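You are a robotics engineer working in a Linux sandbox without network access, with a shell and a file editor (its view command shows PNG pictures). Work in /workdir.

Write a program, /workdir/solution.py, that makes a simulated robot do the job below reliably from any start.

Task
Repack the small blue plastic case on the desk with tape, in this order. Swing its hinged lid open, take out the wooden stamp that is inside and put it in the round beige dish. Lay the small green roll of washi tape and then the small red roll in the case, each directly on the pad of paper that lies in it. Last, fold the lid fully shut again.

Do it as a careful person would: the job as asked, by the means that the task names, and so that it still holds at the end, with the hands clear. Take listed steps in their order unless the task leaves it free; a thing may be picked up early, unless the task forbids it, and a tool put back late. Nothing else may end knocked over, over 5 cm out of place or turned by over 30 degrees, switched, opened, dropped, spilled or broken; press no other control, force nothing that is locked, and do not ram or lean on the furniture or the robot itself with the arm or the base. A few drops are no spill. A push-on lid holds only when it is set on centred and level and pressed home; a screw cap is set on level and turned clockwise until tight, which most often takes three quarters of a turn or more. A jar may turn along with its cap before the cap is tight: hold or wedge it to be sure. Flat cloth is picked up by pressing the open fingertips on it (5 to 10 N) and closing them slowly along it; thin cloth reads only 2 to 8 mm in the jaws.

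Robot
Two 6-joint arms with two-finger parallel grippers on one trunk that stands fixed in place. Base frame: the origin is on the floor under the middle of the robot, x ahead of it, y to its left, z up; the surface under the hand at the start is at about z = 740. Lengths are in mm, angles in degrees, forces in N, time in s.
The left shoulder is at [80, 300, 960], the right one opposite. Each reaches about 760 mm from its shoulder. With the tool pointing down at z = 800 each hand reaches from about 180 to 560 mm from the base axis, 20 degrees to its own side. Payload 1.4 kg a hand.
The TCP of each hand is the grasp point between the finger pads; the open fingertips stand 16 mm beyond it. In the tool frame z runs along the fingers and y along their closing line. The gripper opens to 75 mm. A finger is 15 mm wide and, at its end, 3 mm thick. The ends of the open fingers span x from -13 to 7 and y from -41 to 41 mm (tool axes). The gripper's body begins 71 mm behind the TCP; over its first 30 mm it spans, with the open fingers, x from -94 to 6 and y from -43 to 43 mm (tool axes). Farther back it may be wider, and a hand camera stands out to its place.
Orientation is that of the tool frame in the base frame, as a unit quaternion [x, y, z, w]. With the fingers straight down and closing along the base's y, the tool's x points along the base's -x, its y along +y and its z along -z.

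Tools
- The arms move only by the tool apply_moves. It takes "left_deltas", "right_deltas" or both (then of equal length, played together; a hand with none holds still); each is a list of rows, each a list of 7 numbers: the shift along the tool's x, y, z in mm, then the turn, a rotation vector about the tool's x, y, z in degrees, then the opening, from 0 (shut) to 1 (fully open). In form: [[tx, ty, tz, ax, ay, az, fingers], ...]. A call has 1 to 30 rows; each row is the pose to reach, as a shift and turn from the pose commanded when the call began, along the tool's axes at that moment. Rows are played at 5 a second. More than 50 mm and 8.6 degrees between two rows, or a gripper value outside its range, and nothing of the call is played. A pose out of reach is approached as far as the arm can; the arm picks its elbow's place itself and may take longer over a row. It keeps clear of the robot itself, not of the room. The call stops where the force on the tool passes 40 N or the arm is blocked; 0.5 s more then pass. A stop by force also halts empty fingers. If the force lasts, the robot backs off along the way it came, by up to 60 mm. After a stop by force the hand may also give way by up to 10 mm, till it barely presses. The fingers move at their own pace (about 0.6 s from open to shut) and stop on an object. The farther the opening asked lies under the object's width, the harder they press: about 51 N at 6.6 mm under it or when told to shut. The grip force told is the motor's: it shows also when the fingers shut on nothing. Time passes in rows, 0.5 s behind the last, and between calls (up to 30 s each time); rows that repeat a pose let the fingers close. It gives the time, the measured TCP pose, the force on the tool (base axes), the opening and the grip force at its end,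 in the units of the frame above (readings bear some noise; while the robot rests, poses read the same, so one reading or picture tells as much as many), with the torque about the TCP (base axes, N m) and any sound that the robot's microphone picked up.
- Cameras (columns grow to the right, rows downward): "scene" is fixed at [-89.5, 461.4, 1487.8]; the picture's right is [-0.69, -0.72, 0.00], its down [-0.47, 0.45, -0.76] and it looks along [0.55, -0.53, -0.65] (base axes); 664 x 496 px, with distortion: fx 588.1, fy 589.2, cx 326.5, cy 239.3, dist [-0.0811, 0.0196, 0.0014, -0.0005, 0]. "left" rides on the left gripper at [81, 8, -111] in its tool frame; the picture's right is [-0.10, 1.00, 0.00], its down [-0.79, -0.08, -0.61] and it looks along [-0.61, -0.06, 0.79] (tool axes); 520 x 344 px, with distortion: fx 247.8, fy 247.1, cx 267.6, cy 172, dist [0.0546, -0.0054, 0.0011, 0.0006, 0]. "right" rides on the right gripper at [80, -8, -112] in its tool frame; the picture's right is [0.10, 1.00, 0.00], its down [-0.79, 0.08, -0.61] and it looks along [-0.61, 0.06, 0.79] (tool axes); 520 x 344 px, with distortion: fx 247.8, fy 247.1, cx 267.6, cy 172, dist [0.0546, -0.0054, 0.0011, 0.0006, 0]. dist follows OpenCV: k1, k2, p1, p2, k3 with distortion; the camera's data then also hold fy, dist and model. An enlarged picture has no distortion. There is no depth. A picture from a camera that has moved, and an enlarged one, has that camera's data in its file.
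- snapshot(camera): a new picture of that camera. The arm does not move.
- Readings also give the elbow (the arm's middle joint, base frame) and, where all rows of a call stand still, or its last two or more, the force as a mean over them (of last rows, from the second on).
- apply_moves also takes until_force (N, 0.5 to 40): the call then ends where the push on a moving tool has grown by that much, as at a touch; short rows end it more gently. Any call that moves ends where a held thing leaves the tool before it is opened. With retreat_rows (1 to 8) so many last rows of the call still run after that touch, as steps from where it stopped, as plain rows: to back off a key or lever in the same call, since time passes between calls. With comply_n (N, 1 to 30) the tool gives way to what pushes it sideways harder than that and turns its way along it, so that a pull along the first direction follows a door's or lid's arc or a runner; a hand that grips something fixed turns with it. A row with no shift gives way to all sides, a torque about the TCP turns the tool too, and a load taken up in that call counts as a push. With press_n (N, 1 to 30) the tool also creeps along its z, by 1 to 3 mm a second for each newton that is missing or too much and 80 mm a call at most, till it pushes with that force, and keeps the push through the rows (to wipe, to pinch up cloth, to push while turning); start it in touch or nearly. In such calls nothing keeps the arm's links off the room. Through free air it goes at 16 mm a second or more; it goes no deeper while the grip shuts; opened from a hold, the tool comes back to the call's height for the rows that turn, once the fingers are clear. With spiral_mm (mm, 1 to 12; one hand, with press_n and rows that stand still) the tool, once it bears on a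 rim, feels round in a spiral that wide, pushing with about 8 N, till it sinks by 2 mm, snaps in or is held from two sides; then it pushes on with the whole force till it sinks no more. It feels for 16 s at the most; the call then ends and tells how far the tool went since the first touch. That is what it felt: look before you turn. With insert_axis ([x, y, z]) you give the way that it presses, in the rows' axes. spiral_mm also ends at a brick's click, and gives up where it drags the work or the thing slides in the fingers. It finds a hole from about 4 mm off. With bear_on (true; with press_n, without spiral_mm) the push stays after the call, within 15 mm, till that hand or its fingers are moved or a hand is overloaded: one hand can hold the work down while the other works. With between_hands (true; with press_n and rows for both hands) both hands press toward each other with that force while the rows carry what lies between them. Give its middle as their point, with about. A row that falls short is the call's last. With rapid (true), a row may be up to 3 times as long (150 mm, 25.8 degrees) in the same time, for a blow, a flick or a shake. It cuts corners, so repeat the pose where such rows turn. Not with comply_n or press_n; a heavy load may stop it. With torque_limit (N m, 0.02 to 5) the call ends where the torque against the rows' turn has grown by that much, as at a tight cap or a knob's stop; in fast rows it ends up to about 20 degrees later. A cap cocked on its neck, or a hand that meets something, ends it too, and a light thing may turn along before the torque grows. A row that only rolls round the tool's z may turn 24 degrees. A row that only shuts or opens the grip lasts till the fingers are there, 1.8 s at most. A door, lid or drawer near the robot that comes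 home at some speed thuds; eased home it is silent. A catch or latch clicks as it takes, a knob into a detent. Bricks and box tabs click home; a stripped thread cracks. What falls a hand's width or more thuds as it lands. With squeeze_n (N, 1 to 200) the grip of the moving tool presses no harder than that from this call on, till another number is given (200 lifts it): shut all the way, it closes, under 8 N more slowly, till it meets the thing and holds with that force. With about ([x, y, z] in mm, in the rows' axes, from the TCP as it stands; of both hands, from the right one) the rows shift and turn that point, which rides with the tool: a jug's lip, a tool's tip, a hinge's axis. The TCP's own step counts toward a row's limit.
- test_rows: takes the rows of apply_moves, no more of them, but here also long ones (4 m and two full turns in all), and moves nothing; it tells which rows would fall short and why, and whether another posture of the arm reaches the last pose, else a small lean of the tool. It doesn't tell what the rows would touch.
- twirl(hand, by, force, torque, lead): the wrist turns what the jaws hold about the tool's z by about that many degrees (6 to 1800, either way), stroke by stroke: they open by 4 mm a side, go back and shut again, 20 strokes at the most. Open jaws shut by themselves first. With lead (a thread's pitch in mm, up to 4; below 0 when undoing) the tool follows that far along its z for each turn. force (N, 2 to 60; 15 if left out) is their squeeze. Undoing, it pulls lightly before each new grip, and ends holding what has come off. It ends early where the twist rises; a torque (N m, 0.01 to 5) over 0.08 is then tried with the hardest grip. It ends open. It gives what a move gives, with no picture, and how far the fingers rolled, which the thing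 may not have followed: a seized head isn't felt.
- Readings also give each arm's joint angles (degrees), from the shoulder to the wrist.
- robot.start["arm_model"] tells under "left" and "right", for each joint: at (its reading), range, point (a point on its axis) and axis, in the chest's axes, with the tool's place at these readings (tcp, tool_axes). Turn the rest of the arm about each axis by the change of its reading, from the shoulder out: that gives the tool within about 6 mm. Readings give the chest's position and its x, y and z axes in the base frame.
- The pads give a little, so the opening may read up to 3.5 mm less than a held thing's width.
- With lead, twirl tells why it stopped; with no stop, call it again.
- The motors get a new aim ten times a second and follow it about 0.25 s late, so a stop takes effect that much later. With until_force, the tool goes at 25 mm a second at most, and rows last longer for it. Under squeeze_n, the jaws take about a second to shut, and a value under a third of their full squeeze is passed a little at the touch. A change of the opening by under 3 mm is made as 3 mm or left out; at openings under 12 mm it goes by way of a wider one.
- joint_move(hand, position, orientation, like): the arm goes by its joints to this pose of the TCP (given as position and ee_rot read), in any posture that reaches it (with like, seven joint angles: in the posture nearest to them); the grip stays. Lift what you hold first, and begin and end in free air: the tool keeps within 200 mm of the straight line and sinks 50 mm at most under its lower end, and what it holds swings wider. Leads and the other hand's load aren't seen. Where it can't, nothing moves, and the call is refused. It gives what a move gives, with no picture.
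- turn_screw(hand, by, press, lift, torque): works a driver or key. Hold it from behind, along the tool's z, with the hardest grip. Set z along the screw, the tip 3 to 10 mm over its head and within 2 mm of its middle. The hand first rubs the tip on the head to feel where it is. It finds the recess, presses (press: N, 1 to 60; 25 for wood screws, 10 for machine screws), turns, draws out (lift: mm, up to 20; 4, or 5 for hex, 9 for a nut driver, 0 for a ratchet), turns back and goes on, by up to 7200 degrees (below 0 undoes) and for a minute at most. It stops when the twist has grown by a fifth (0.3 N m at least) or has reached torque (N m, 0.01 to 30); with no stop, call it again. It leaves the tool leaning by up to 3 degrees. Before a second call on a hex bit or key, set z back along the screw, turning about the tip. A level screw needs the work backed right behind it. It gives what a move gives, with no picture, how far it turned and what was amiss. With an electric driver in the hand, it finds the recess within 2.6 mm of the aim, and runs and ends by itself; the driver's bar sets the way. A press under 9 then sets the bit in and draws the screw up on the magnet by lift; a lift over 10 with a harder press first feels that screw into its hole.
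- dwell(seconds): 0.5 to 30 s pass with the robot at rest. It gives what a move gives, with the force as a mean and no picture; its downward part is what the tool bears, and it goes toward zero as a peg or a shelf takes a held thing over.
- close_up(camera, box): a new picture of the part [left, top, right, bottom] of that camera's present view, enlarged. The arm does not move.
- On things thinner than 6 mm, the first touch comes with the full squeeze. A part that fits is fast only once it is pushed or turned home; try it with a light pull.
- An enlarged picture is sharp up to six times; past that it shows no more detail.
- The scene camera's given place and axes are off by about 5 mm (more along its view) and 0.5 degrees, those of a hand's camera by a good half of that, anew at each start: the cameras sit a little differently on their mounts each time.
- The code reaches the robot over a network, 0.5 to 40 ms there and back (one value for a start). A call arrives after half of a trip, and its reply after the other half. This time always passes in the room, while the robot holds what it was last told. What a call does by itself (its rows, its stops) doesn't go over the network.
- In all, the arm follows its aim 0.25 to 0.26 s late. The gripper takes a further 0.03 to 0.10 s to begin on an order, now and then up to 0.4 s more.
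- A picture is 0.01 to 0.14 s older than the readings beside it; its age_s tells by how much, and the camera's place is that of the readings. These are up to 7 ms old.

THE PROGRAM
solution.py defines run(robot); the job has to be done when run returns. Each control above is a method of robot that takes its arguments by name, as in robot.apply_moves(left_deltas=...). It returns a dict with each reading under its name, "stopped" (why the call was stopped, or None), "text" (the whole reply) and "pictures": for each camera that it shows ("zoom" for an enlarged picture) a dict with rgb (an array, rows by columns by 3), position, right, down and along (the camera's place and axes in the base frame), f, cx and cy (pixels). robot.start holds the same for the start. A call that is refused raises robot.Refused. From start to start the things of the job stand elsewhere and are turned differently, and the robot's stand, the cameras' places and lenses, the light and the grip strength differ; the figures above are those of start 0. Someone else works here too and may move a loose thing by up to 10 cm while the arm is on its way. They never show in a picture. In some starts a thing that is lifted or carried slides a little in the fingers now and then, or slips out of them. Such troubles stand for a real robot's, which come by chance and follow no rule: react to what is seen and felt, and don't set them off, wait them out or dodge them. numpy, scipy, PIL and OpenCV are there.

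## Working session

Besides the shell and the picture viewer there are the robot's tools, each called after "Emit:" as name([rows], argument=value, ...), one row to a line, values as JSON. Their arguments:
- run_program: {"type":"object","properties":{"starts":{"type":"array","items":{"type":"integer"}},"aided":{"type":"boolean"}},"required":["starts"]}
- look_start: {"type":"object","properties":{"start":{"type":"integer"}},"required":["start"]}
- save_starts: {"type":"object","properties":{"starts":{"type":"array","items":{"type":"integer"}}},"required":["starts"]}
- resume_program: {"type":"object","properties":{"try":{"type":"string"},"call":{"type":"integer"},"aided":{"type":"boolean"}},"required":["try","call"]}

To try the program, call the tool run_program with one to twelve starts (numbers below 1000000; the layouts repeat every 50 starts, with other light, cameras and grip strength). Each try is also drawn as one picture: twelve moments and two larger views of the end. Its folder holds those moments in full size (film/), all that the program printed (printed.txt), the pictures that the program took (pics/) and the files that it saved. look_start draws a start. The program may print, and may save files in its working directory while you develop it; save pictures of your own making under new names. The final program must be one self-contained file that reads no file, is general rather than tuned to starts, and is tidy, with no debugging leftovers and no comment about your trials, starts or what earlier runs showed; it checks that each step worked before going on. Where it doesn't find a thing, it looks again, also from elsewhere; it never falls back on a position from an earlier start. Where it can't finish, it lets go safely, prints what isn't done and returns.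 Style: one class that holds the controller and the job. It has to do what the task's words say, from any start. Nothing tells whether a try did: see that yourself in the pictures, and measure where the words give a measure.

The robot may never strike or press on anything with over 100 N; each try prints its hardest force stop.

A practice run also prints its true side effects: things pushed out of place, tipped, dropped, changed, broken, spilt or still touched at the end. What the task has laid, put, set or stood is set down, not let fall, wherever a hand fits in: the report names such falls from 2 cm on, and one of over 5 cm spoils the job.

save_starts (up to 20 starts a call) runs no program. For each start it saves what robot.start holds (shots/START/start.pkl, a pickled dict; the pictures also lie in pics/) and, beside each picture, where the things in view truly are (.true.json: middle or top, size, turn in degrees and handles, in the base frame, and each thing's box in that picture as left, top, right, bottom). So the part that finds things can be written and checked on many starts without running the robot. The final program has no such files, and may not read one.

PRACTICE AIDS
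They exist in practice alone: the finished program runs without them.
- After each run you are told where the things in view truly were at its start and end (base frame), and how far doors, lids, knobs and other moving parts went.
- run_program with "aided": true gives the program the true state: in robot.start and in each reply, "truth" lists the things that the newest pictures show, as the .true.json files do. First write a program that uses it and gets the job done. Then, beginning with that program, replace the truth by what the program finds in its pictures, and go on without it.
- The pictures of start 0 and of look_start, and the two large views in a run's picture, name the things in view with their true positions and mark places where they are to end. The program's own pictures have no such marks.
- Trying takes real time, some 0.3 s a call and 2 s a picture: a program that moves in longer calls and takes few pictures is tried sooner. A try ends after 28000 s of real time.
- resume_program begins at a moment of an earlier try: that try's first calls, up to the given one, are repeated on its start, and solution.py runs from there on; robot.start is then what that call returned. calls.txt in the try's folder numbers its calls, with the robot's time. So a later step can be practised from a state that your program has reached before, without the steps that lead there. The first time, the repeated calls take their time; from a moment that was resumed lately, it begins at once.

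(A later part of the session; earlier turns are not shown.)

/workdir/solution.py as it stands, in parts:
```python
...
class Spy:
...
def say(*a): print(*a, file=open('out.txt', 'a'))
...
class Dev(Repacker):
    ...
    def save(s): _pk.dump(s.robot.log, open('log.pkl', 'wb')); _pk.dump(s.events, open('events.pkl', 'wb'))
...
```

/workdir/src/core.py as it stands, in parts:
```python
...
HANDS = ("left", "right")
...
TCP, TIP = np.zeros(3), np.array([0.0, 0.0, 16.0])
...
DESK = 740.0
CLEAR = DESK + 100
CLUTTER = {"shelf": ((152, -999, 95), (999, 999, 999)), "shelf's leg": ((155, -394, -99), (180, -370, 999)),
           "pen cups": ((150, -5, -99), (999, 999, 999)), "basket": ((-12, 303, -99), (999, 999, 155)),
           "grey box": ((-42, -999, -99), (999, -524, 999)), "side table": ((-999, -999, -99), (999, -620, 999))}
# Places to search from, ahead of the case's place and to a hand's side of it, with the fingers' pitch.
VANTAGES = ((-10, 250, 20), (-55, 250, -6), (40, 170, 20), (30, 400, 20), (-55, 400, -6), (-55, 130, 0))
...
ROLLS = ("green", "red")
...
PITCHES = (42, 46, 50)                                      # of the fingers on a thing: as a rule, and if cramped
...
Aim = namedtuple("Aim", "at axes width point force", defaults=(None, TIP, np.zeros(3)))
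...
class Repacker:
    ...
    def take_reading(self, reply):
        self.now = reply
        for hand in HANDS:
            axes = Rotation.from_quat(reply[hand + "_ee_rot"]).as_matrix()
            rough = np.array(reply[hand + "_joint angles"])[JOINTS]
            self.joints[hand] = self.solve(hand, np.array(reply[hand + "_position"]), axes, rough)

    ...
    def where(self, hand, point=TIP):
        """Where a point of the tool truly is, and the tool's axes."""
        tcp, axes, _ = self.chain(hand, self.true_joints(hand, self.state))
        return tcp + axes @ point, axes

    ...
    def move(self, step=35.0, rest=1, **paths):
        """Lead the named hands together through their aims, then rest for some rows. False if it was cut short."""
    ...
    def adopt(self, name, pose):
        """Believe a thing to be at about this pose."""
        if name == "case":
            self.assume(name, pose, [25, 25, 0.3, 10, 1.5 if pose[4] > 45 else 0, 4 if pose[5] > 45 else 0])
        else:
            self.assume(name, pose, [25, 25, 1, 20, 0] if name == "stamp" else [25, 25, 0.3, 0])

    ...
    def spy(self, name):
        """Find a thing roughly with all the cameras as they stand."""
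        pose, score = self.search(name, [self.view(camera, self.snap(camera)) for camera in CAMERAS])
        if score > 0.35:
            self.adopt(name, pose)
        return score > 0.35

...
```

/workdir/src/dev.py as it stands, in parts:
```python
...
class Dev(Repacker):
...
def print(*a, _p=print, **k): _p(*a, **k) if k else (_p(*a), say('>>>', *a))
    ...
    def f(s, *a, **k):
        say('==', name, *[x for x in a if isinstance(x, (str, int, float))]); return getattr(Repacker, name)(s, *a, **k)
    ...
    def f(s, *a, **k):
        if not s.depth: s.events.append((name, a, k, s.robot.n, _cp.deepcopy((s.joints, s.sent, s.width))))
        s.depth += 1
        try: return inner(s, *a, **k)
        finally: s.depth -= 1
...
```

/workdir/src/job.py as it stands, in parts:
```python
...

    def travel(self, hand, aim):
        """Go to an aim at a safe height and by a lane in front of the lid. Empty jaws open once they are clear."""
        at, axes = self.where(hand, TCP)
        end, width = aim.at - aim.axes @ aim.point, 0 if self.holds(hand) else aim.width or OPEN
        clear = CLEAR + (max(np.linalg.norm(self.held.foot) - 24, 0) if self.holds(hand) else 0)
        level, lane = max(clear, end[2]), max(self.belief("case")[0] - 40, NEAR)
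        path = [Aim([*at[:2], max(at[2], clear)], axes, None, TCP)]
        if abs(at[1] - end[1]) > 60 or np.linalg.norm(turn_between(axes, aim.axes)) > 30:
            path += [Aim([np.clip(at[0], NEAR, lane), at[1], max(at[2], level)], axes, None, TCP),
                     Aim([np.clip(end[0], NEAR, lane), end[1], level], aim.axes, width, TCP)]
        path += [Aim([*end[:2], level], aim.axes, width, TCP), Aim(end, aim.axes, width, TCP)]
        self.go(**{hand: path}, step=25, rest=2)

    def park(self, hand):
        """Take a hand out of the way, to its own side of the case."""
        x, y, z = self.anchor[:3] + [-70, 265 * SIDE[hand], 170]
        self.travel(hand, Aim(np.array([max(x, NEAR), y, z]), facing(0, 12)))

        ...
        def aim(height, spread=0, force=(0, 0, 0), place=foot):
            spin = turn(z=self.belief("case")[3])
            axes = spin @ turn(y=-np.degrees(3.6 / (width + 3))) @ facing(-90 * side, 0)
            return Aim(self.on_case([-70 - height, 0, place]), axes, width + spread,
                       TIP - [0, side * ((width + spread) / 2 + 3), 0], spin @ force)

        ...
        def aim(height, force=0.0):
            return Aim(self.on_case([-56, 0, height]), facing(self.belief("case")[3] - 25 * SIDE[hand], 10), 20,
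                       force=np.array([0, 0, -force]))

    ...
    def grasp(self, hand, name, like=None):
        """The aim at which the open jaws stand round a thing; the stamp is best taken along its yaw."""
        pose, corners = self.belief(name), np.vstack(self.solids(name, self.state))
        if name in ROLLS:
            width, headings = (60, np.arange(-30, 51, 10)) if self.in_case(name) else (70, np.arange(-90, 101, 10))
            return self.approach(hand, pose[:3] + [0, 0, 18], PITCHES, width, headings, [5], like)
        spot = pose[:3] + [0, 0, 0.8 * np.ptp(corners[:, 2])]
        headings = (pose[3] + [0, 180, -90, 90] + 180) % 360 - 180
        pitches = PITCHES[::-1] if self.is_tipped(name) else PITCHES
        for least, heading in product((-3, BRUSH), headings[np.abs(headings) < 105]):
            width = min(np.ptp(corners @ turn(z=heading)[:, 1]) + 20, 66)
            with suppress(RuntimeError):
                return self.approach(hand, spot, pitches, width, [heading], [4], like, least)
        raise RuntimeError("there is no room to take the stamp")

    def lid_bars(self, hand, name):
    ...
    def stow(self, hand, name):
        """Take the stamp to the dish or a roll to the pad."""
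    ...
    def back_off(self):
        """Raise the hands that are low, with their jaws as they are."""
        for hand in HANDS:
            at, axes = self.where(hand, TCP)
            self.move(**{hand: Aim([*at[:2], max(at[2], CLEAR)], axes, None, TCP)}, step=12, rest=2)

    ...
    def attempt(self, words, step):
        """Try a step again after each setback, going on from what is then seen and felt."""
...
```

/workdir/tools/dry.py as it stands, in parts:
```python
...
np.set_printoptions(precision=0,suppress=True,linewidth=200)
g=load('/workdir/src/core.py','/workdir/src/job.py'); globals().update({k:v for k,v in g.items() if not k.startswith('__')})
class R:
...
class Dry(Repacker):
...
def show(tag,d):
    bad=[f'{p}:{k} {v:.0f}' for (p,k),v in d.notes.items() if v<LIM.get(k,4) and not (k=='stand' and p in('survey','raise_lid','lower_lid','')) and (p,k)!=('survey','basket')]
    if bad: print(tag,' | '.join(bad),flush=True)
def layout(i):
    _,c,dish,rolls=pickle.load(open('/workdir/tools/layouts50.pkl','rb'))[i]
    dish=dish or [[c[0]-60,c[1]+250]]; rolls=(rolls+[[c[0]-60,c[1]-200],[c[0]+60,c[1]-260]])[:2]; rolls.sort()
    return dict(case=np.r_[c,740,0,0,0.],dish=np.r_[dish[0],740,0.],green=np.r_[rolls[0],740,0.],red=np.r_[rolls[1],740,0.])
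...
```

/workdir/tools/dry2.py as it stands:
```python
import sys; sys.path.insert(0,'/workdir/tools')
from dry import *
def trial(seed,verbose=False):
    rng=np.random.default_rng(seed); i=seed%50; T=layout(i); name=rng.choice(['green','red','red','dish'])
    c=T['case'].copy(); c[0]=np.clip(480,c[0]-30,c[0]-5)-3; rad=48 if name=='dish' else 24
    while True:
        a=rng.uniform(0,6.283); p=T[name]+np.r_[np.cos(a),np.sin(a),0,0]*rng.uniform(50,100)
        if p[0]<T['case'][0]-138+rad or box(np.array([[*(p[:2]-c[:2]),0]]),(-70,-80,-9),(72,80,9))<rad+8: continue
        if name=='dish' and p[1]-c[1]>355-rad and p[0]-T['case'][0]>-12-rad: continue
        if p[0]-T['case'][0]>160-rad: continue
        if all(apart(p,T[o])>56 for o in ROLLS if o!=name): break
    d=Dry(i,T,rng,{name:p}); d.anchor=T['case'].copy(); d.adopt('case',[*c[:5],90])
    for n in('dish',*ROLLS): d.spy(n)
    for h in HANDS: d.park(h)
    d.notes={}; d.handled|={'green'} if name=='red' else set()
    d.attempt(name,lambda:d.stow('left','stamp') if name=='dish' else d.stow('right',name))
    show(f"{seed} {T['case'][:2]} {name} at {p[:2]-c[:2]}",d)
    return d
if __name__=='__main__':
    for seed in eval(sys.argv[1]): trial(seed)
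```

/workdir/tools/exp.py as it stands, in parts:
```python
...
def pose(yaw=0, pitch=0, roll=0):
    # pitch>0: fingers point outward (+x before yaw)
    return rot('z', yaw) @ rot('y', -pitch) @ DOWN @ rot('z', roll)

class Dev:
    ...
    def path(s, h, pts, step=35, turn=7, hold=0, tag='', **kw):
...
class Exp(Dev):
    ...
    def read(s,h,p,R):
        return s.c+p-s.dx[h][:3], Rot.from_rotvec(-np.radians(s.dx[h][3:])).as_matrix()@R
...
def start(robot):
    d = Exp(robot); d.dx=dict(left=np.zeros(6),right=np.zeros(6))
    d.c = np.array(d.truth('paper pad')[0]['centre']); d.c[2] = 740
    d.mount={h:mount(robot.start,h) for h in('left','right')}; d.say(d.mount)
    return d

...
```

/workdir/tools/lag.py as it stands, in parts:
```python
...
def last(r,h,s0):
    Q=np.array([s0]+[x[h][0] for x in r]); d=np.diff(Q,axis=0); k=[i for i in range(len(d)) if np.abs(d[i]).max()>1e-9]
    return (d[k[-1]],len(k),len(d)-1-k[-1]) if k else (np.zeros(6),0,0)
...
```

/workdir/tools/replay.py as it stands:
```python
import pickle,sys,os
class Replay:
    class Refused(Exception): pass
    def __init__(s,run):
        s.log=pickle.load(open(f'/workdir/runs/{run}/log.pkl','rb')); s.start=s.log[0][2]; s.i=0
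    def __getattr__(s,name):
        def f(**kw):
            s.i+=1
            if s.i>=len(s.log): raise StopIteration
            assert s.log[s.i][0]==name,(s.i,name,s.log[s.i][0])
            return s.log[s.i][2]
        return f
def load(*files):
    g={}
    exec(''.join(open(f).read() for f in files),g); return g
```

View /workdir/view/s.jpg

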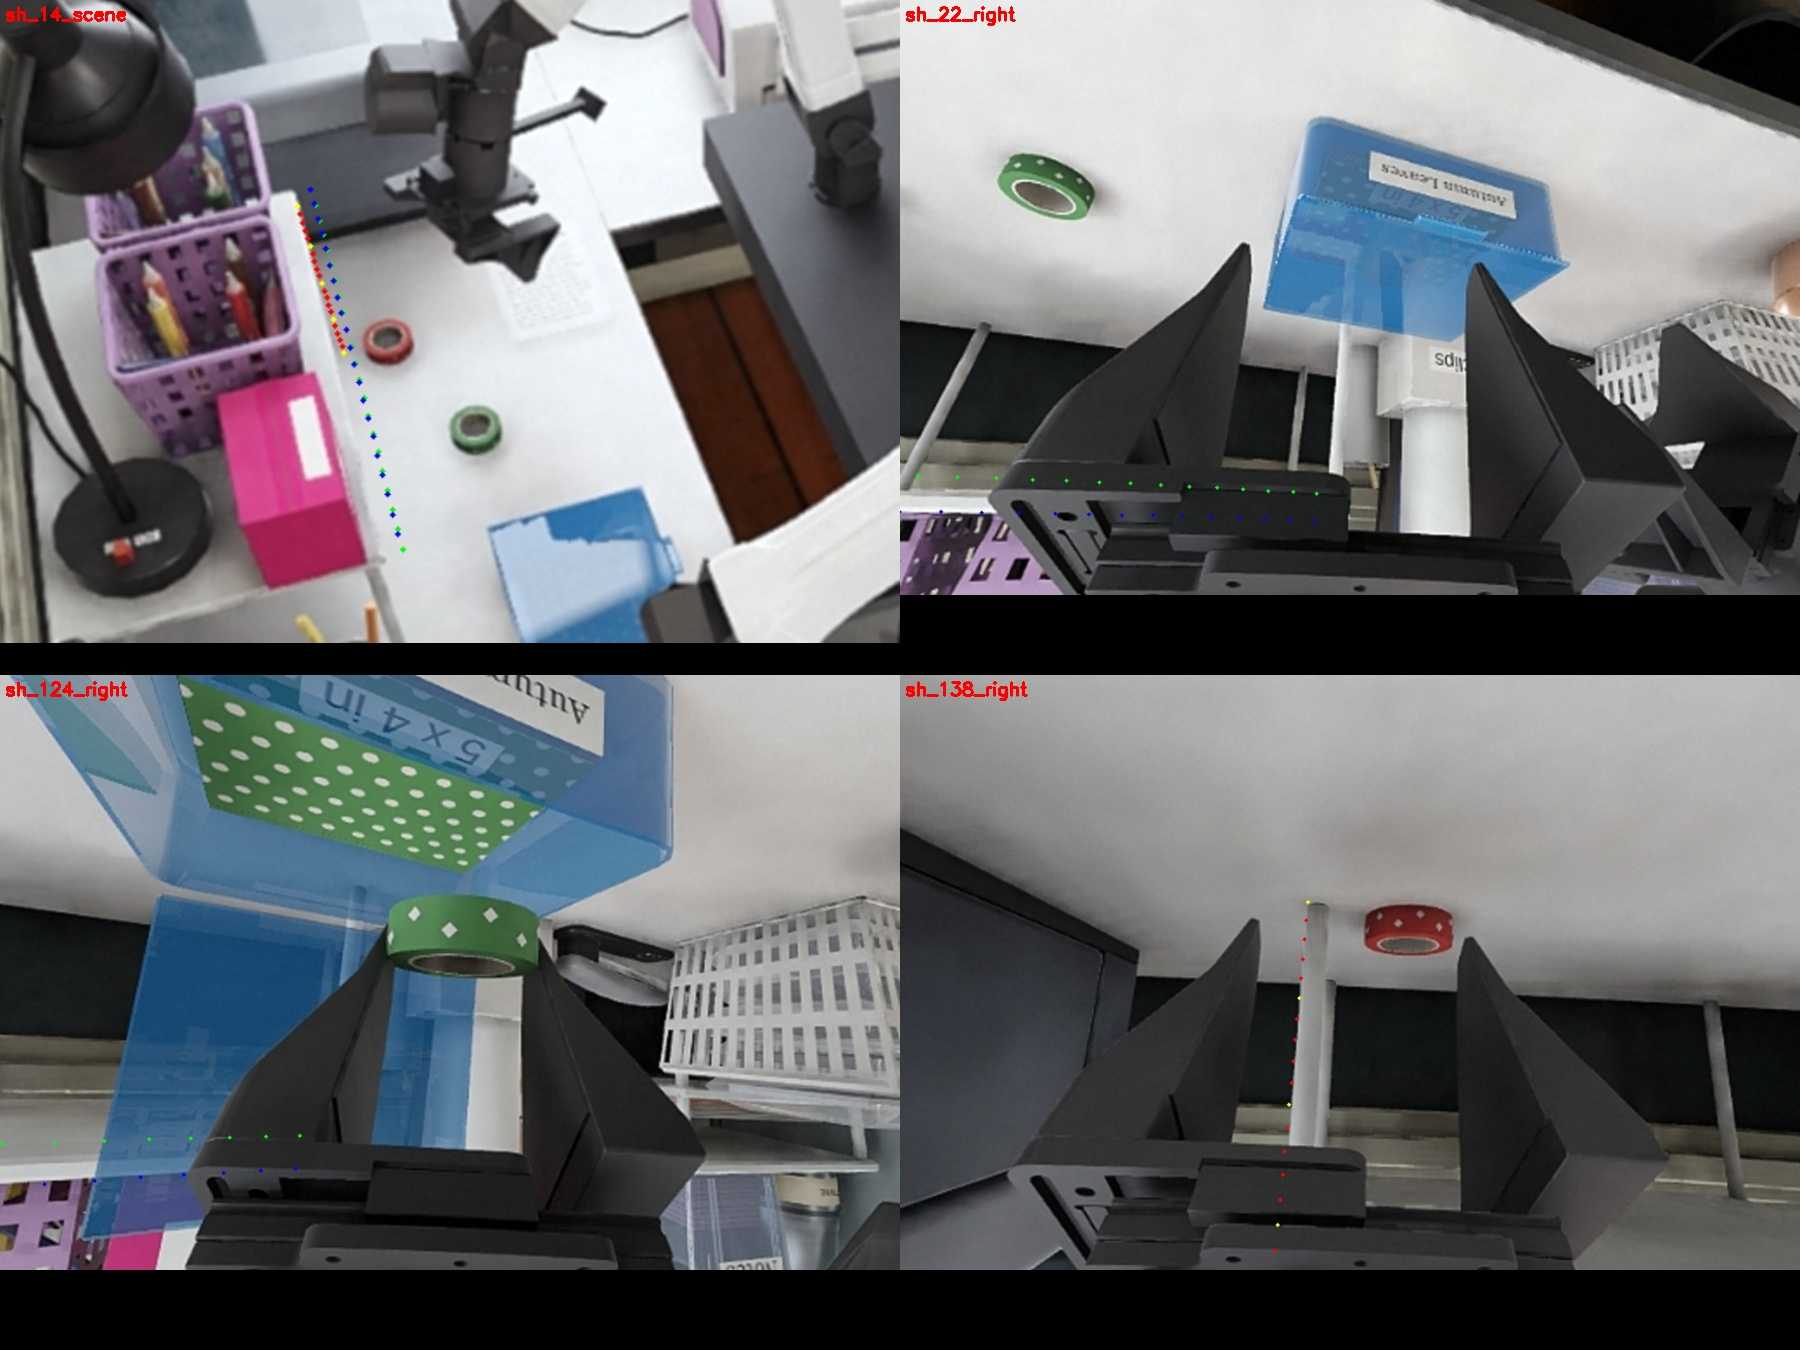

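```bash
cd /workdir && python - <<'E'
import re
c=open('src/core.py').read()
c=c.replace('''CLEAR = DESK + 100
CLUTTER = {"shelf": ((152, -999, 95), (999, 999, 999)), "shelf's leg": ((155, -394, -99), (180, -370, 999)),''','''CLEAR = DESK + 100
CLUTTER = {"shelf": ((154, -999, 182), (999, 999, 999)), "shelf's leg": ((158, -391, -99), (176, -373, 999)),''')
open('src/core.py','w').write(c)
j=open('src/job.py').read()
j=j.replace('''    def travel(self, hand, aim):''','''    def aloft(self, at, height):
        """The place at no less than this height from which a hand comes to a spot, and not under the shelf."""
        farthest = np.inf if self.anchor is None else self.anchor[0] + CLUTTER["shelf"][0][0] - 38
        return np.array([min(at[0], farthest), at[1], max(at[2], height)])

    def travel(self, hand, aim):''')
j=j.replace("path = [Aim([*at[:2], max(at[2], clear)], axes, None, TCP)]","path = [Aim(self.aloft(at, clear), axes, None, TCP)]")
j=j.replace("path += [Aim([*end[:2], level], aim.axes, width, TCP), Aim(end","path += [Aim(self.aloft(end, clear), aim.axes, width, TCP), Aim(end")
j=j.replace("self.move(**{hand: Aim([*at[:2], max(at[2], CLEAR)], axes, None, TCP)}, step=12, rest=2)","self.move(**{hand: Aim(self.aloft(at, CLEAR), axes, None, TCP)}, step=12, rest=2)")
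open('src/job.py','w').write(j)
E
diff keep/src_081/job.py src/job.py
cat > tools/shelfmap.py <<'E'
import sys; sys.path.insert(0,'/workdir/tools')
from dry import *
def trial(i,rel):
    rng=np.random.default_rng(i); T=layout(i); name='red'
    c=T['case'].copy(); c[0]=np.clip(480,c[0]-30,c[0]-5)-3
    p=np.r_[T['case'][:2]+rel,740,0]; T['red']=p
    d=Dry(i,T,rng); d.anchor=T['case'].copy(); d.adopt('case',[*c[:5],90])
    for n in('dish',*ROLLS): d.spy(n)
    for h in HANDS: d.park(h)
    d.notes={}; d.handled|={'green'}
    ok=d.attempt(name,lambda:d.stow('right',name))
    if not ok: return '   X'
    v={k:min([x for (p,kk),x in d.notes.items() if kk==k]+[99]) for k in ('shelf',"shelf's leg",'lid','wall','pen cups','miss')}
    if v['miss']<-3: return f" m{-v['miss']:2.0f}"
    k=min([k for k in v if k!='miss'],key=v.get)
    return f"{dict(shelf='s',lid='l',wall='w').get(k,'g' if 'leg' in k else 'p')}{min(v[k],99):3.0f}"
for i in eval(sys.argv[1]):
    print(layout(i)['case'][:2]); ys=eval(sys.argv[3]); print('     ',' '.join(f'{y:4d}' for y in ys))
    for x in eval(sys.argv[2]): print(f'{x:4d} ',' '.join(trial(i,[x,y]) for y in ys),flush=True)
E
python - <<'E'
import sys; sys.path.insert(0,'/workdir/tools')
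from dry import *
print({tuple(layout(i)['case'][:2].round(-1)):i for i in range(50)})
E
```

```text
76a77,81
>     def aloft(self, at, height):
>         """The place at no less than this height from which a hand comes to a spot, and not under the shelf."""
>         farthest = np.inf if self.anchor is None else self.anchor[0] + CLUTTER["shelf"][0][0] - 38
>         return np.array([min(at[0], farthest), at[1], max(at[2], height)])
> 
83c88
<         path = [Aim([*at[:2], max(at[2], clear)], axes, None, TCP)]
---
>         path = [Aim(self.aloft(at, clear), axes, None, TCP)]
87c92
<         path += [Aim([*end[:2], level], aim.axes, width, TCP), Aim(end, aim.axes, width, TCP)]
---
>         path += [Aim(self.aloft(end, clear), aim.axes, width, TCP), Aim(end, aim.axes, width, TCP)]
542c547
<             self.move(**{hand: Aim([*at[:2], max(at[2], CLEAR)], axes, None, TCP)}, step=12, rest=2)
---
>             self.move(**{hand: Aim(self.aloft(at, CLEAR), axes, None, TCP)}, step=12, rest=2)
{(np.float64(410.0), np.float64(20.0)): 45, (np.float64(460.0), np.float64(20.0)): 43, (np.float64(510.0), np.float64(-30.0)): 40, (np.float64(460.0), np.float64(70.0)): 49, (np.float64(460.0), np.float64(-30.0)): 46, (np.float64(510.0), np.float64(20.0)): 48, (np.float64(510.0), np.float64(70.0)): 36, (np.float64(410.0), np.float64(70.0)): 37, (np.float64(410.0), np.float64(-30.0)): 44}
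```

```bash
cd /workdir && (timeout 570 python tools/shelfmap.py "[45]" "range(140,211,14)" "range(-450,-60,30)" > /tmp/m1.txt 2>&1 &  timeout 570 python tools/shelfmap.py "[40]" "range(140,211,14)" "range(-450,-60,30)" > /tmp/m2.txt 2>&1; wait); cat /tmp/m1.txt /tmp/m2.txt
```

```text
[410.  20.]
      -450 -420 -390 -360 -330 -300 -270 -240 -210 -180 -150 -120  -90
 140  g 11 s  6 g  8 s  4 s  6 s  6 w 13 w 13 w 13 w 13 s -6 s  6 s -3
 154  s -1 s -0 g -6 g -1 s -0 s  9 w 13 w 13 w 13 w 13 w 13 s  9 s -0
 168  g -5 g -8 g -7 g -8 g -8 s  3 s  2 s  1 s  1 s  0 s  0 s  0 s -2
 182     X    X    X    X s-11    X    X    X    X    X    X    X    X
 196     X    X    X    X    X    X    X    X    X    X    X    X    X
 210     X    X    X    X    X    X    X    X    X    X    X    X    X
[510. -30.]
      -450 -420 -390 -360 -330 -300 -270 -240 -210 -180 -150 -120  -90
 140  g 11 s  6 g  8 s  4 s  6 s  6 w 13 w 13 w 13 w 13 s -6 s  6 s  4
 154  g -2 s -0 g -6 g -1 s -0 s  9 w 13 w 13 w 13 w 13 w 13 s  9 w  5
 168  g -5 g -8 g -7 g -8 g -8 s  3 s  3 s  3 s  2 s  1 s  1 s  1 s -3
 182     X    X    X    X    X    X s-11    X    X    X    X    X    X
 196     X    X    X    X    X    X    X    X    X    X    X    X    X
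 210     X    X    X    X    X    X    X    X    X    X    X    X    X
```

```bash
cd /workdir && cat src/faults5.py src/faults4.py; echo ----; cat tools/seg.sh tools/rp.py | head -60; grep -n "" runs/082_start1045/calls.txt | sed -n '130,145p' | cut -c1-160
```

```text
SPOTS = {460: {20: (106, -114), -30: (122, -84), 70: (124, -112)}, 410: {20: (126, -80)}}
class Faulty(Dev):
    used = False
    def open_lid(s):
        if not s.used:
            s.used = True
            x, y = s.anchor[:2]
            spot = s.anchor[:3] + [*SPOTS[int(round((x - 10) / 50) * 50 + 10)][int(round((y - 20) / 50) * 50 + 20)], 0]
            say('INJECT move green to', spot)
            s.park('left'); s.pick('right', 'green')
            aim = s.approach('right', spot + [0, 0, 18], [s.held.pitch], 62, np.arange(-90, 101, 10), [5])
            aim = aim._replace(at=spot - aim.axes @ s.held.foot)
            s.travel('right', s.above(aim, 15, 55)); s.put('right', aim); s.park('right')
            s.handled.discard('green'); s.known.discard('green')
        super().open_lid()
def run(robot):
    d = Faulty(robot)
    try: d.run()
    except Exception: say(_tb.format_exc()[-700:])
    finally: d.save()

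class Faulty(Dev):
    used = False
    def lid_bars(s, hand, name):
        if name == 'red' and not s.used:
            s.used = True; say('INJECT lid bars'); return True
        return super().lid_bars(hand, name)
def run(robot):
    d = Faulty(robot)
    try: d.run()
    except Exception: say(_tb.format_exc()[-700:])
    finally: d.save()
----
#!/bin/bash
# seg.sh RUN FROM_PATTERN N [width]
sed -n "/$2/,\$p" /workdir/runs/$1/out.txt | sed -E 's/ \[[-0-9inf\/ ]*\/[-0-9inf\/ ]*\]//; s/ +/ /g; s/\[ /[/g; s/\. / /g; s/\.\]/]/g; s/ \]/]/g' | cut -c1-${4:-150} | head -$3
# rp.py run [dir] : replay a run's vision events through the present code; overlays in /tmp/rp/run
import sys,os,shutil,glob; sys.path.insert(0,'/workdir/tools')
from replay import *
def replay(run,g,hook=None,upto=10**9):
    run=os.path.basename(glob.glob(f'/workdir/runs/{run}*')[0]); out='/tmp/rp/'+run
    shutil.rmtree(out,ignore_errors=True); os.makedirs(out); os.chdir(out)
    r=Replay(run); d=g['Dev'](r)
    for name,a,k,n,(j,s,w) in pickle.load(open(f'/workdir/runs/{run}/events.pkl','rb')):
        if n>=upto: break
        r.i=d.robot.n=n; d.robot.log=r.log[:n+1]; d.joints,d.sent,d.width=j,s,w
        d.now=[x[2] for x in r.log[:n+1] if x[0]!='snapshot' and 'left_width' in x[2]][-1]
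        if hook is None or not hook(d,name,a,n): getattr(d,name)(*a,**k)
    return d
def code(): return load('/workdir/src/core.py','/workdir/src/job.py','/workdir/src/dev.py')
if __name__=='__main__':
    g=code()
    for run in sys.argv[1:]:
        replay(run,g); print(run); print(open('out.txt').read())
130:130 252.8 s apply_moves
131:131 254.0 s apply_moves
132:132 256.3 s apply_moves
133:133 256.3 s snapshot
134:134 261.7 s apply_moves
135:135 265.2 s apply_moves
136:136 265.2 s snapshot
137:137 268.5 s apply_moves
138:138 268.6 s snapshot
139:139 270.0 s apply_moves
140:140 271.9 s apply_moves
141:141 274.4 s apply_moves
142:142 274.4 s snapshot
143:143 277.9 s apply_moves
144:144 281.6 s apply_moves
145:145 281.6 s snapshot
```

```bash
cd /workdir && python - <<'E'
j=open('src/job.py').read()
old='''            return self.approach(hand, pose[:3] + [0, 0, 18], PITCHES, width, headings, [5], like)
'''
new='''            with suppress(RuntimeError):
                return self.approach(hand, pose[:3] + [0, 0, 18], PITCHES, width, headings, [5], like, 0)
            return self.approach(hand, pose[:3] + [0, 0, 18], PITCHES, width, headings, [5, 13], like)
'''
assert old in j
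open('src/job.py','w').write(j.replace(old,new))
E
cat > tools/shelfone.py <<'E'
import sys; sys.path.insert(0,'/workdir/tools')
from dry import *
i=int(sys.argv[1])
for rel in eval(sys.argv[2]):
    rng=np.random.default_rng(i); T=layout(i); name='red'
    c=T['case'].copy(); c[0]=np.clip(480,c[0]-30,c[0]-5)-3
    p=np.r_[T['case'][:2]+rel,740,0]; T['red']=p
    class D(Dry):
        def check(s,h,w):
            old=s.notes.get((s.phase[-1],'shelf'),99); super().check(h,w); new=s.notes.get((s.phase[-1],'shelf'),99)
            if new<old and new<2: at,ax=s.where(h,TCP); s.worst=(round(new),at-s.anchor[:3],round(np.degrees(np.arccos(-ax[2,2]))),round(np.degrees(np.arctan2(ax[1,2],ax[0,2]))),[f.name for f in __import__('traceback').extract_stack()][-9:-3])
        def approach(s,*a,**k):
            r=super().approach(*a,**k); s.last.append((r.at-s.anchor[:3],round(np.degrees(np.arccos(-r.axes[2,2]))),round(np.degrees(np.arctan2(r.axes[1,2],r.axes[0,2]))))); return r
    d=D(i,T,rng); d.worst=None; d.last=[]; d.anchor=T['case'].copy(); d.adopt('case',[*c[:5],90])
    for n in('dish',*ROLLS): d.spy(n)
    for h in HANDS: d.park(h)
    d.notes={}; d.handled|={'green'}
    d.attempt(name,lambda:d.stow('right',name)); show(str(rel),d); print('   ',d.worst); print('   ',d.last[:5])
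E
python tools/shelfone.py 45 "[(140,-150),(140,-180),(140,-90),(168,-330),(180,-334),(168,-450),(182,-240)]"
```

```text
(140, -150) stow red:shelf -6
    (-6, array([ 117., -162.,   89.]), 50, 30, ['<lambda>', 'w', 'stow', 'pick', 'travel', 'go'])
    [(array([  14., -184.,   95.]), 20, 15), (array([ 136., -152.,   18.]), 50, 30), (array([ 136., -152.,   18.]), 50, 30), (array([ 136., -152.,   18.]), 50, 30), (array([ 136., -152.,   18.]), 50, 30)]
    None
    [(array([  14., -214.,   95.]), 20, 15), (array([ 135., -180.,   18.]), 46, 0), (array([ 135., -180.,   18.]), 46, 0), (array([ 135., -180.,   18.]), 46, 0), (array([ 135., -180.,   18.]), 46, 0)]
(140, -90) stow red:stand -70 | stow red:shelf -3 | park:shelf -1
    (-1, array([119., -92.,  86.]), 46, 20, ['open_lid', 'choose_hand', 'w', 'park', 'travel', 'go'])
    [(array([ -33., -190.,   95.]), 20, 30), (array([  27., -155.,   95.]), 20, 30), (array([135., -92.,  18.]), 46, 20), (array([135., -92.,  18.]), 46, 20), (array([135., -92.,  18.]), 46, 20)]
(168, -330) stow red:shelf's leg -2
    None
    [(array([  38., -330.,   95.]), 20, 0), (array([ 155., -328.,   18.]), 50, -10), (array([ 155., -328.,   18.]), 50, -10), (array([ 155., -328.,   18.]), 50, -10), (array([ 155., -328.,   18.]), 50, -10)]
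(180, -334) stow red:shelf -1 | stow red:shelf's leg -8
    (-1, array([ 167., -334.,   19.]), 50, 0, ['attempt', '<lambda>', 'w', 'stow', 'pick', 'go'])
    [(array([ -20., -334.,   95.]), 20, 0), (array([ 167., -334.,   18.]), 50, 0), (array([ 167., -334.,   18.]), 50, 0), (array([ 167., -334.,   18.]), 50, 0), (array([ 167., -334.,   18.]), 50, 0)]
(168, -450) stow red:shelf's leg 1 | stow red:grey box -15
    None
    [(array([  42., -416.,   95.]), 20, -15), (array([ 155., -452.,   18.]), 50, 10), (array([ 155., -452.,   18.]), 50, 10), (array([ 155., -452.,   18.]), 50, 10), (array([ 155., -452.,   18.]), 50, 10)]
(182, -240) stow red:shelf -5
    (-5, array([ 169., -240.,   19.]), 50, 0, ['attempt', '<lambda>', 'w', 'stow', 'pick', 'go'])
    [(array([ -11., -292.,   95.]), 20, 15), (array([ 169., -240.,   18.]), 50, 0), (array([ 169., -240.,   18.]), 50, 0), (array([ 169., -240.,   18.]), 50, 0), (array([ 169., -240.,   18.]), 50, 0)]
```

```bash
cd /workdir && python - <<'E'
j=open('src/job.py').read()
a=j.index('    def aloft('); b=j.index('    def travel(')
j=j[:a]+'''    def aloft(self, at, axes, height):
        """The aim at no less than this height over a place of the TCP. Near the shelf it is drawn back as well."""
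        back = 0 if self.anchor is None else 1.3 * max(at[0] - self.anchor[0] - OVERHUNG, 0)
        return Aim(np.r_[at[:2] - back * axes[:2, 2], max(at[2], height)], axes, None, TCP)

'''+j[b:]
j=j.replace("path = [Aim(self.aloft(at, clear), axes, None, TCP)]","path = [self.aloft(at, axes, clear)]")
j=j.replace("path += [Aim(self.aloft(end, clear), aim.axes, width, TCP), Aim(end","path += [self.aloft(end, aim.axes, clear)._replace(width=width), Aim(end")
j=j.replace('''            at, axes = self.where(hand, TCP)
            self.move(**{hand: Aim(self.aloft(at, CLEAR), axes, None, TCP)}, step=12, rest=2)''','''            self.move(**{hand: self.aloft(*self.where(hand, TCP), CLEAR)}, step=12, rest=2)''')
open('src/job.py','w').write(j)
c=open('src/core.py').read()
c=c.replace('''# Places to search from''','''OVERHUNG = 100.0                                            # this far ahead of it, a rising hand would meet the shelf
# Places to search from''')
open('src/core.py','w').write(c)
E
sed -n 66,80p src/core.py; (timeout 570 python tools/shelfmap.py "[45]" "[104,118,132,146,160,172,180,188]" "range(-450,-60,30)" > /tmp/m1.txt 2>&1 &  timeout 570 python tools/shelfmap.py "[40]" "[104,118,132,146,160,172,180,188]" "range(-450,-60,30)" > /tmp/m2.txt 2>&1; wait); cat /tmp/m1.txt /tmp/m2.txt
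```

```text
OPEN = 75
STAND, NEAR, FAR = 175.0, 360.0, 480.0                      # x of the robot's front and of the ends of easy reach

# The desk: its height, the hands' height when they travel, and boxes round the case's place that hold other things.
DESK = 740.0
CLEAR = DESK + 100
CLUTTER = {"shelf": ((154, -999, 182), (999, 999, 999)), "shelf's leg": ((158, -391, -99), (176, -373, 999)),
           "pen cups": ((150, -5, -99), (999, 999, 999)), "basket": ((-12, 303, -99), (999, 999, 155)),
           "grey box": ((-42, -999, -99), (999, -524, 999)), "side table": ((-999, -999, -99), (999, -620, 999))}
OVERHUNG = 100.0                                            # this far ahead of it, a rising hand would meet the shelf
# Places to search from, ahead of the case's place and to a hand's side of it, with the fingers' pitch.
VANTAGES = ((-10, 250, 20), (-55, 250, -6), (40, 170, 20), (30, 400, 20), (-55, 400, -6), (-55, 130, 0))

# The case, in its own frame.
BODY = prism(69.8, 79.7, 11.5, (0, 56))
[410.  20.]
      -450 -420 -390 -360 -330 -300 -270 -240 -210 -180 -150 -120  -90
 104  s -1 w 13 w 13 w 13 w 13 w 13 w 13 w 13 w 13 s 12 s  4 s -1 s -2
 118  g 12 w 13 w 13 w 13 w 13 w 13 w 13 w 13 w 13 w 13 s  3 s -3 w  4
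 132  g  9 w 13 w 13 w 13 w 13 s 10 s 10 s 10 w 13 w 13 s  5 w 11 w  5
 146  g  5 g  6 g  2 g  5 s 10 w 13 s 10 s  9 w 13 w 13 w 13 s 10 w  9
 160  g -1 g  6 g -2 g  0 s  6 s  7 s 10 s  9 s  9 s  8 s  8 s  8 w  5
 172  g -1 s -4 g -8 g -8 g -9 g  6 s  6 s  5 s  5 s  4 s  4 s  4 s  2
 180  g -8 g -9 g -8 g -9 g -9 s -1 s -2 s -3 s -3 s -4 s -4 s -4 s -6
 188     X    X s-10 s-10 s -9 s -9 s-10 s-11    X    X    X    X    X
[510. -30.]
      -450 -420 -390 -360 -330 -300 -270 -240 -210 -180 -150 -120  -90
 104  s -1 w 13 w 13 w 13 w 13 w 13 w 13 w 13 w 13 w 13 s  4 w 13 w  4
 118  g 12 w 13 w 13 w 13 w 13 w 13 w 13 w 13 w 13 w 13 s  3 w 13 s  7
 132  g  9 w 13 w 13 w 13 w 13 g  9 s 12 s 11 s 10 s 10 s  5 w 13 s  9
 146  g  5 g  6 g  2 g  5 s 10 w 13 s 12 s 11 s 10 s 10 s  9 w 13 s 10
 160  g -1 g  6 g -2 g  0 s  6 s  6 s 11 s 11 s 10 s  9 s  9 s  9 w  5
 172  g -1 s -3 g -8 g -8 g -9 g  6 s  7 s  7 s  6 s  5 s  5 s  5 s  1
 180  g -8 g -9 g -8 g -9 g -9 s -1 s -1 s -1 s -2 s -3 s -3 s -3 s -7
 188     X    X s-11 s-11 s-10 s -9 s -9 s -9 s-10 s-11 s-11    X    X
```

```bash
cd /workdir && sed -i 's/^OVERHUNG = 100.0  /OVERHUNG = 85.0   /' src/core.py && sed -i "s/if p\[0\]-T\['case'\]\[0\]>160-rad: continue/if name=='dish' and p[0]-T['case'][0]>160-rad or apart(p-T['case'][:4],[167,-382])<34 or p[1]-T['case'][1]<-495: continue/" tools/dry2.py && (timeout 570 python tools/dry2.py "range(0,200)" > /tmp/m1.txt 2>&1 &  timeout 570 python tools/dry2.py "range(200,400)" > /tmp/m2.txt 2>&1; wait); cat /tmp/m1.txt /tmp/m2.txt | cut -c1-170
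```

```text
32 [460.  70.] dish at [ 31. 287.] stow stamp:basket -12
45 [410.  20.] dish at [-51. 236.] stow stamp:stand 1
120 [510.  20.] red at [ 203. -306.] stow red:shelf's leg 3
150 [410.  20.] red at [ 201. -304.] stow red:stand -70 | red:there is no room to reach in -99
166 [460. -30.] dish at [ 65. 267.] stow stamp:basket -4
168 [460.  70.] red at [ 191. -192.] stow red:shelf -7
176 [460. -30.] green at [  97. -108.] stow green:wall 2
195 [410.  20.] red at [ 194. -319.] stow red:shelf -7 | stow red:shelf's leg -8
225 [460.  20.] dish at [-18. 295.] stow stamp:basket 3
245 [410.  20.] dish at [-58. 359.] stow stamp:stand 1 | stow stamp:basket -11
309 [460.  70.] red at [ 150. -132.] stow red:stand -28
330 [460.  70.] red at [ 191. -323.] stow red:shelf -5 | stow red:shelf's leg -8
343 [460.  20.] green at [ 102. -114.] stow green:lid 8 | stow green:wall 2
380 [460.  70.] red at [ 192. -267.] stow red:shelf -7
383 [510.  70.] red at [ 167. -460.] stow red:grey box 3
```

```bash
cd /workdir && diff keep/src_081/job.py src/job.py; diff keep/src_081/core.py src/core.py; cat > tools/mkresume.py <<'E'
# mkresume.py RUN SRC CALL FIRST_STEP : dev build that takes over the controller's state at that call
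import sys,pickle,os,base64,zlib; sys.path.insert(0,'/workdir/tools')
from replay import *
run,src,call,first=sys.argv[1],sys.argv[2],int(sys.argv[3]),int(sys.argv[4])
os.makedirs('/tmp/w',exist_ok=True); os.chdir('/tmp/w')
g=load(f'/workdir/{src}/core.py',f'/workdir/{src}/job.py')
class Done(BaseException): pass
class R(Replay):
    def __getattr__(s,name):
        f=Replay.__getattr__(s,name)
        def h(**kw):
            if s.i>=call: raise Done
            return f(**kw)
        return h
d=g['Repacker'](R(run))
try: d.run()
except Done: pass
st={k:v for k,v in d.__dict__.items() if k not in('robot','picture','now')}
st['held']=None; st['arm_model']=d.robot.start['arm_model']
blob=base64.b64encode(zlib.compress(pickle.dumps(st))).decode()
tail=f'''
import base64 as _b, zlib as _z
def run(robot):
    d = Dev.__new__(Dev); d.pairs = []; d.events = []; d.depth = 0
    d.__dict__.update(_pk.loads(_z.decompress(_b.b64decode("{blob}"))))
    d.robot = Spy(robot); d.robot.start = {{**robot.start, "arm_model": d.arm_model}}; d.take_reading(robot.start)
    for h in HANDS: d.goal[h] = None
    steps = [("open the lid", d.open_lid), ("stamp", lambda: d.stow("left", "stamp")), ("green", lambda: d.stow("right", "green")), ("red", lambda: d.stow("right", "red")), ("shut", d.shut_lid), ("clear", d.withdraw)][{first}:]
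    try:
        while steps and d.attempt(*steps[0]): del steps[0]
        print("left:", [s[0] for s in steps])
    except Exception: say(_tb.format_exc()[-700:])
    finally: d.save()
'''
open('/workdir/solution.py','w').write(''.join(open(f'/workdir/src/{f}.py').read() for f in('core','job','dev'))+tail)
E
timeout 550 python tools/mkresume.py 082_start1045 keep/src_081 141 3 && python -c "import solution" && wc solution.py
```

```text
76a77,81
>     def aloft(self, at, axes, height):
>         """The aim at no less than this height over a place of the TCP. Near the shelf it is drawn back as well."""
>         back = 0 if self.anchor is None else 1.3 * max(at[0] - self.anchor[0] - OVERHUNG, 0)
>         return Aim(np.r_[at[:2] - back * axes[:2, 2], max(at[2], height)], axes, None, TCP)
> 
83c88
<         path = [Aim([*at[:2], max(at[2], clear)], axes, None, TCP)]
---
>         path = [self.aloft(at, axes, clear)]
87c92
<         path += [Aim([*end[:2], level], aim.axes, width, TCP), Aim(end, aim.axes, width, TCP)]
---
>         path += [self.aloft(end, aim.axes, clear)._replace(width=width), Aim(end, aim.axes, width, TCP)]
382c387,389
<             return self.approach(hand, pose[:3] + [0, 0, 18], PITCHES, width, headings, [5], like)
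---
>             with suppress(RuntimeError):
>                 return self.approach(hand, pose[:3] + [0, 0, 18], PITCHES, width, headings, [5], like, 0)
>             return self.approach(hand, pose[:3] + [0, 0, 18], PITCHES, width, headings, [5, 13], like)
541,542c548
<             at, axes = self.where(hand, TCP)
<             self.move(**{hand: Aim([*at[:2], max(at[2], CLEAR)], axes, None, TCP)}, step=12, rest=2)
---
>             self.move(**{hand: self.aloft(*self.where(hand, TCP), CLEAR)}, step=12, rest=2)
72c72
< CLUTTER = {"shelf": ((152, -999, 95), (999, 999, 999)), "shelf's leg": ((155, -394, -99), (180, -370, 999)),
---
> CLUTTER = {"shelf": ((154, -999, 182), (999, 999, 999)), "shelf's leg": ((158, -391, -99), (176, -373, 999)),
74a75
> OVERHUNG = 85.0                                             # this far ahead of it, a rising hand would meet the shelf
Trying to put the stamp in the dish: stopped in row 5 (left hand): the held thing left the tool; the commanded pose is now the measured one
Trying to lay the red roll in the case: the red roll is no longer where it was
 1539 10182 99736 solution.py
```

Emit:
resume_program(try="082_start1045", call=141, aided=true)

```text
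start 1045: the program ran to its end; ended at 364 s after 39 calls; force stops 0; side effects: gel pen tipped; coloured pencil was pushed out of place; gel pen was pushed out of place; picture: runs/083_start1045/film.png
truly, at the start (base frame, mm): autumn leaves project case lid middle [409.0, 20.0, 798.0], turned to -0.0 degrees (shut 0.0, open 170.0); rubber stamp middle [410.0, 20.0, 771.0], turned -180.0 degrees; sorting dish middle [322.0, 326.0, 758.0], turned 156.0 degrees; washi tape middle [462.0, -209.0, 747.0], turned 126.0 degrees; paper pad middle [410.0, 20.0, 750.0], turned -90.0 degrees; washi tape middle [519.0, -344.0, 747.0], turned 71.0 degrees; sequin packet middle [486.0, 435.0, 875.0], turned 179.0 degrees; sequin packet middle [482.0, 437.0, 846.0], turned 180.0 degrees; class card middle [350.0, -380.0, 741.0], turned -180.0 degrees; sequin packet middle [486.0, 436.0, 817.0], turned 178.0 degrees; basket middle [485.0, 440.0, 802.0], turned -90.0 degrees; sequin packet middle [481.0, 443.0, 788.0], turned -179.0 degrees; sequin packet middle [482.0, 439.0, 759.0], turned -178.0 degrees; stapler arm middle [585.0, 289.0, 781.0], turned to -0.0 degrees (shut 0.0, open 9.0); stapler middle [585.0, 290.0, 756.0], turned -100.0 degrees; coloured pencil middle [598.0, 164.0, 910.0], turned -176.0 degrees
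truly, at the end (base frame, mm): autumn leaves project case lid middle [404.0, 19.0, 798.0], turned to -0.0 degrees (shut 0.0, open 170.0); rubber stamp middle [320.0, 327.0, 760.0], turned -131.0 degrees; sorting dish middle [323.0, 326.0, 758.0], turned 156.0 degrees; washi tape middle [390.0, 40.0, 763.0], turned 133.0 degrees; paper pad middle [415.0, 18.0, 750.0], turned -92.0 degrees; washi tape middle [423.0, -1.0, 763.0], turned 55.0 degrees; sequin packet middle [484.0, 432.0, 875.0], turned 179.0 degrees; sequin packet middle [479.0, 434.0, 846.0], turned 180.0 degrees; sequin packet middle [484.0, 433.0, 817.0], turned 178.0 degrees; class card middle [350.0, -380.0, 741.0], turned -180.0 degrees; basket middle [482.0, 437.0, 802.0], turned -90.0 degrees; sequin packet middle [479.0, 441.0, 788.0], turned -179.0 degrees; sequin packet middle [479.0, 437.0, 759.0], turned -178.0 degrees; coloured pencil middle [598.0, 164.0, 910.0], turned -176.0 degrees; stapler arm middle [585.0, 289.0, 781.0], turned to -0.0 degrees (shut 0.0, open 9.0); coloured pencil middle [596.0, 148.0, 910.0], turned -117.0 degrees
truly, parts that move: autumn leaves project case lid turns from 0 (shut) to 170 (open) degrees: -0 at the start, -0 to 106.6 on the way, -0 at the end; stapler arm turns from 0 (shut) to 9 (open) degrees: -0 at the start, -0 to -0 on the way, -0 at the end
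Trying to red: stopped in row 29 (right hand): the held thing left the tool; the commanded pose is now the measured one
left: []
```

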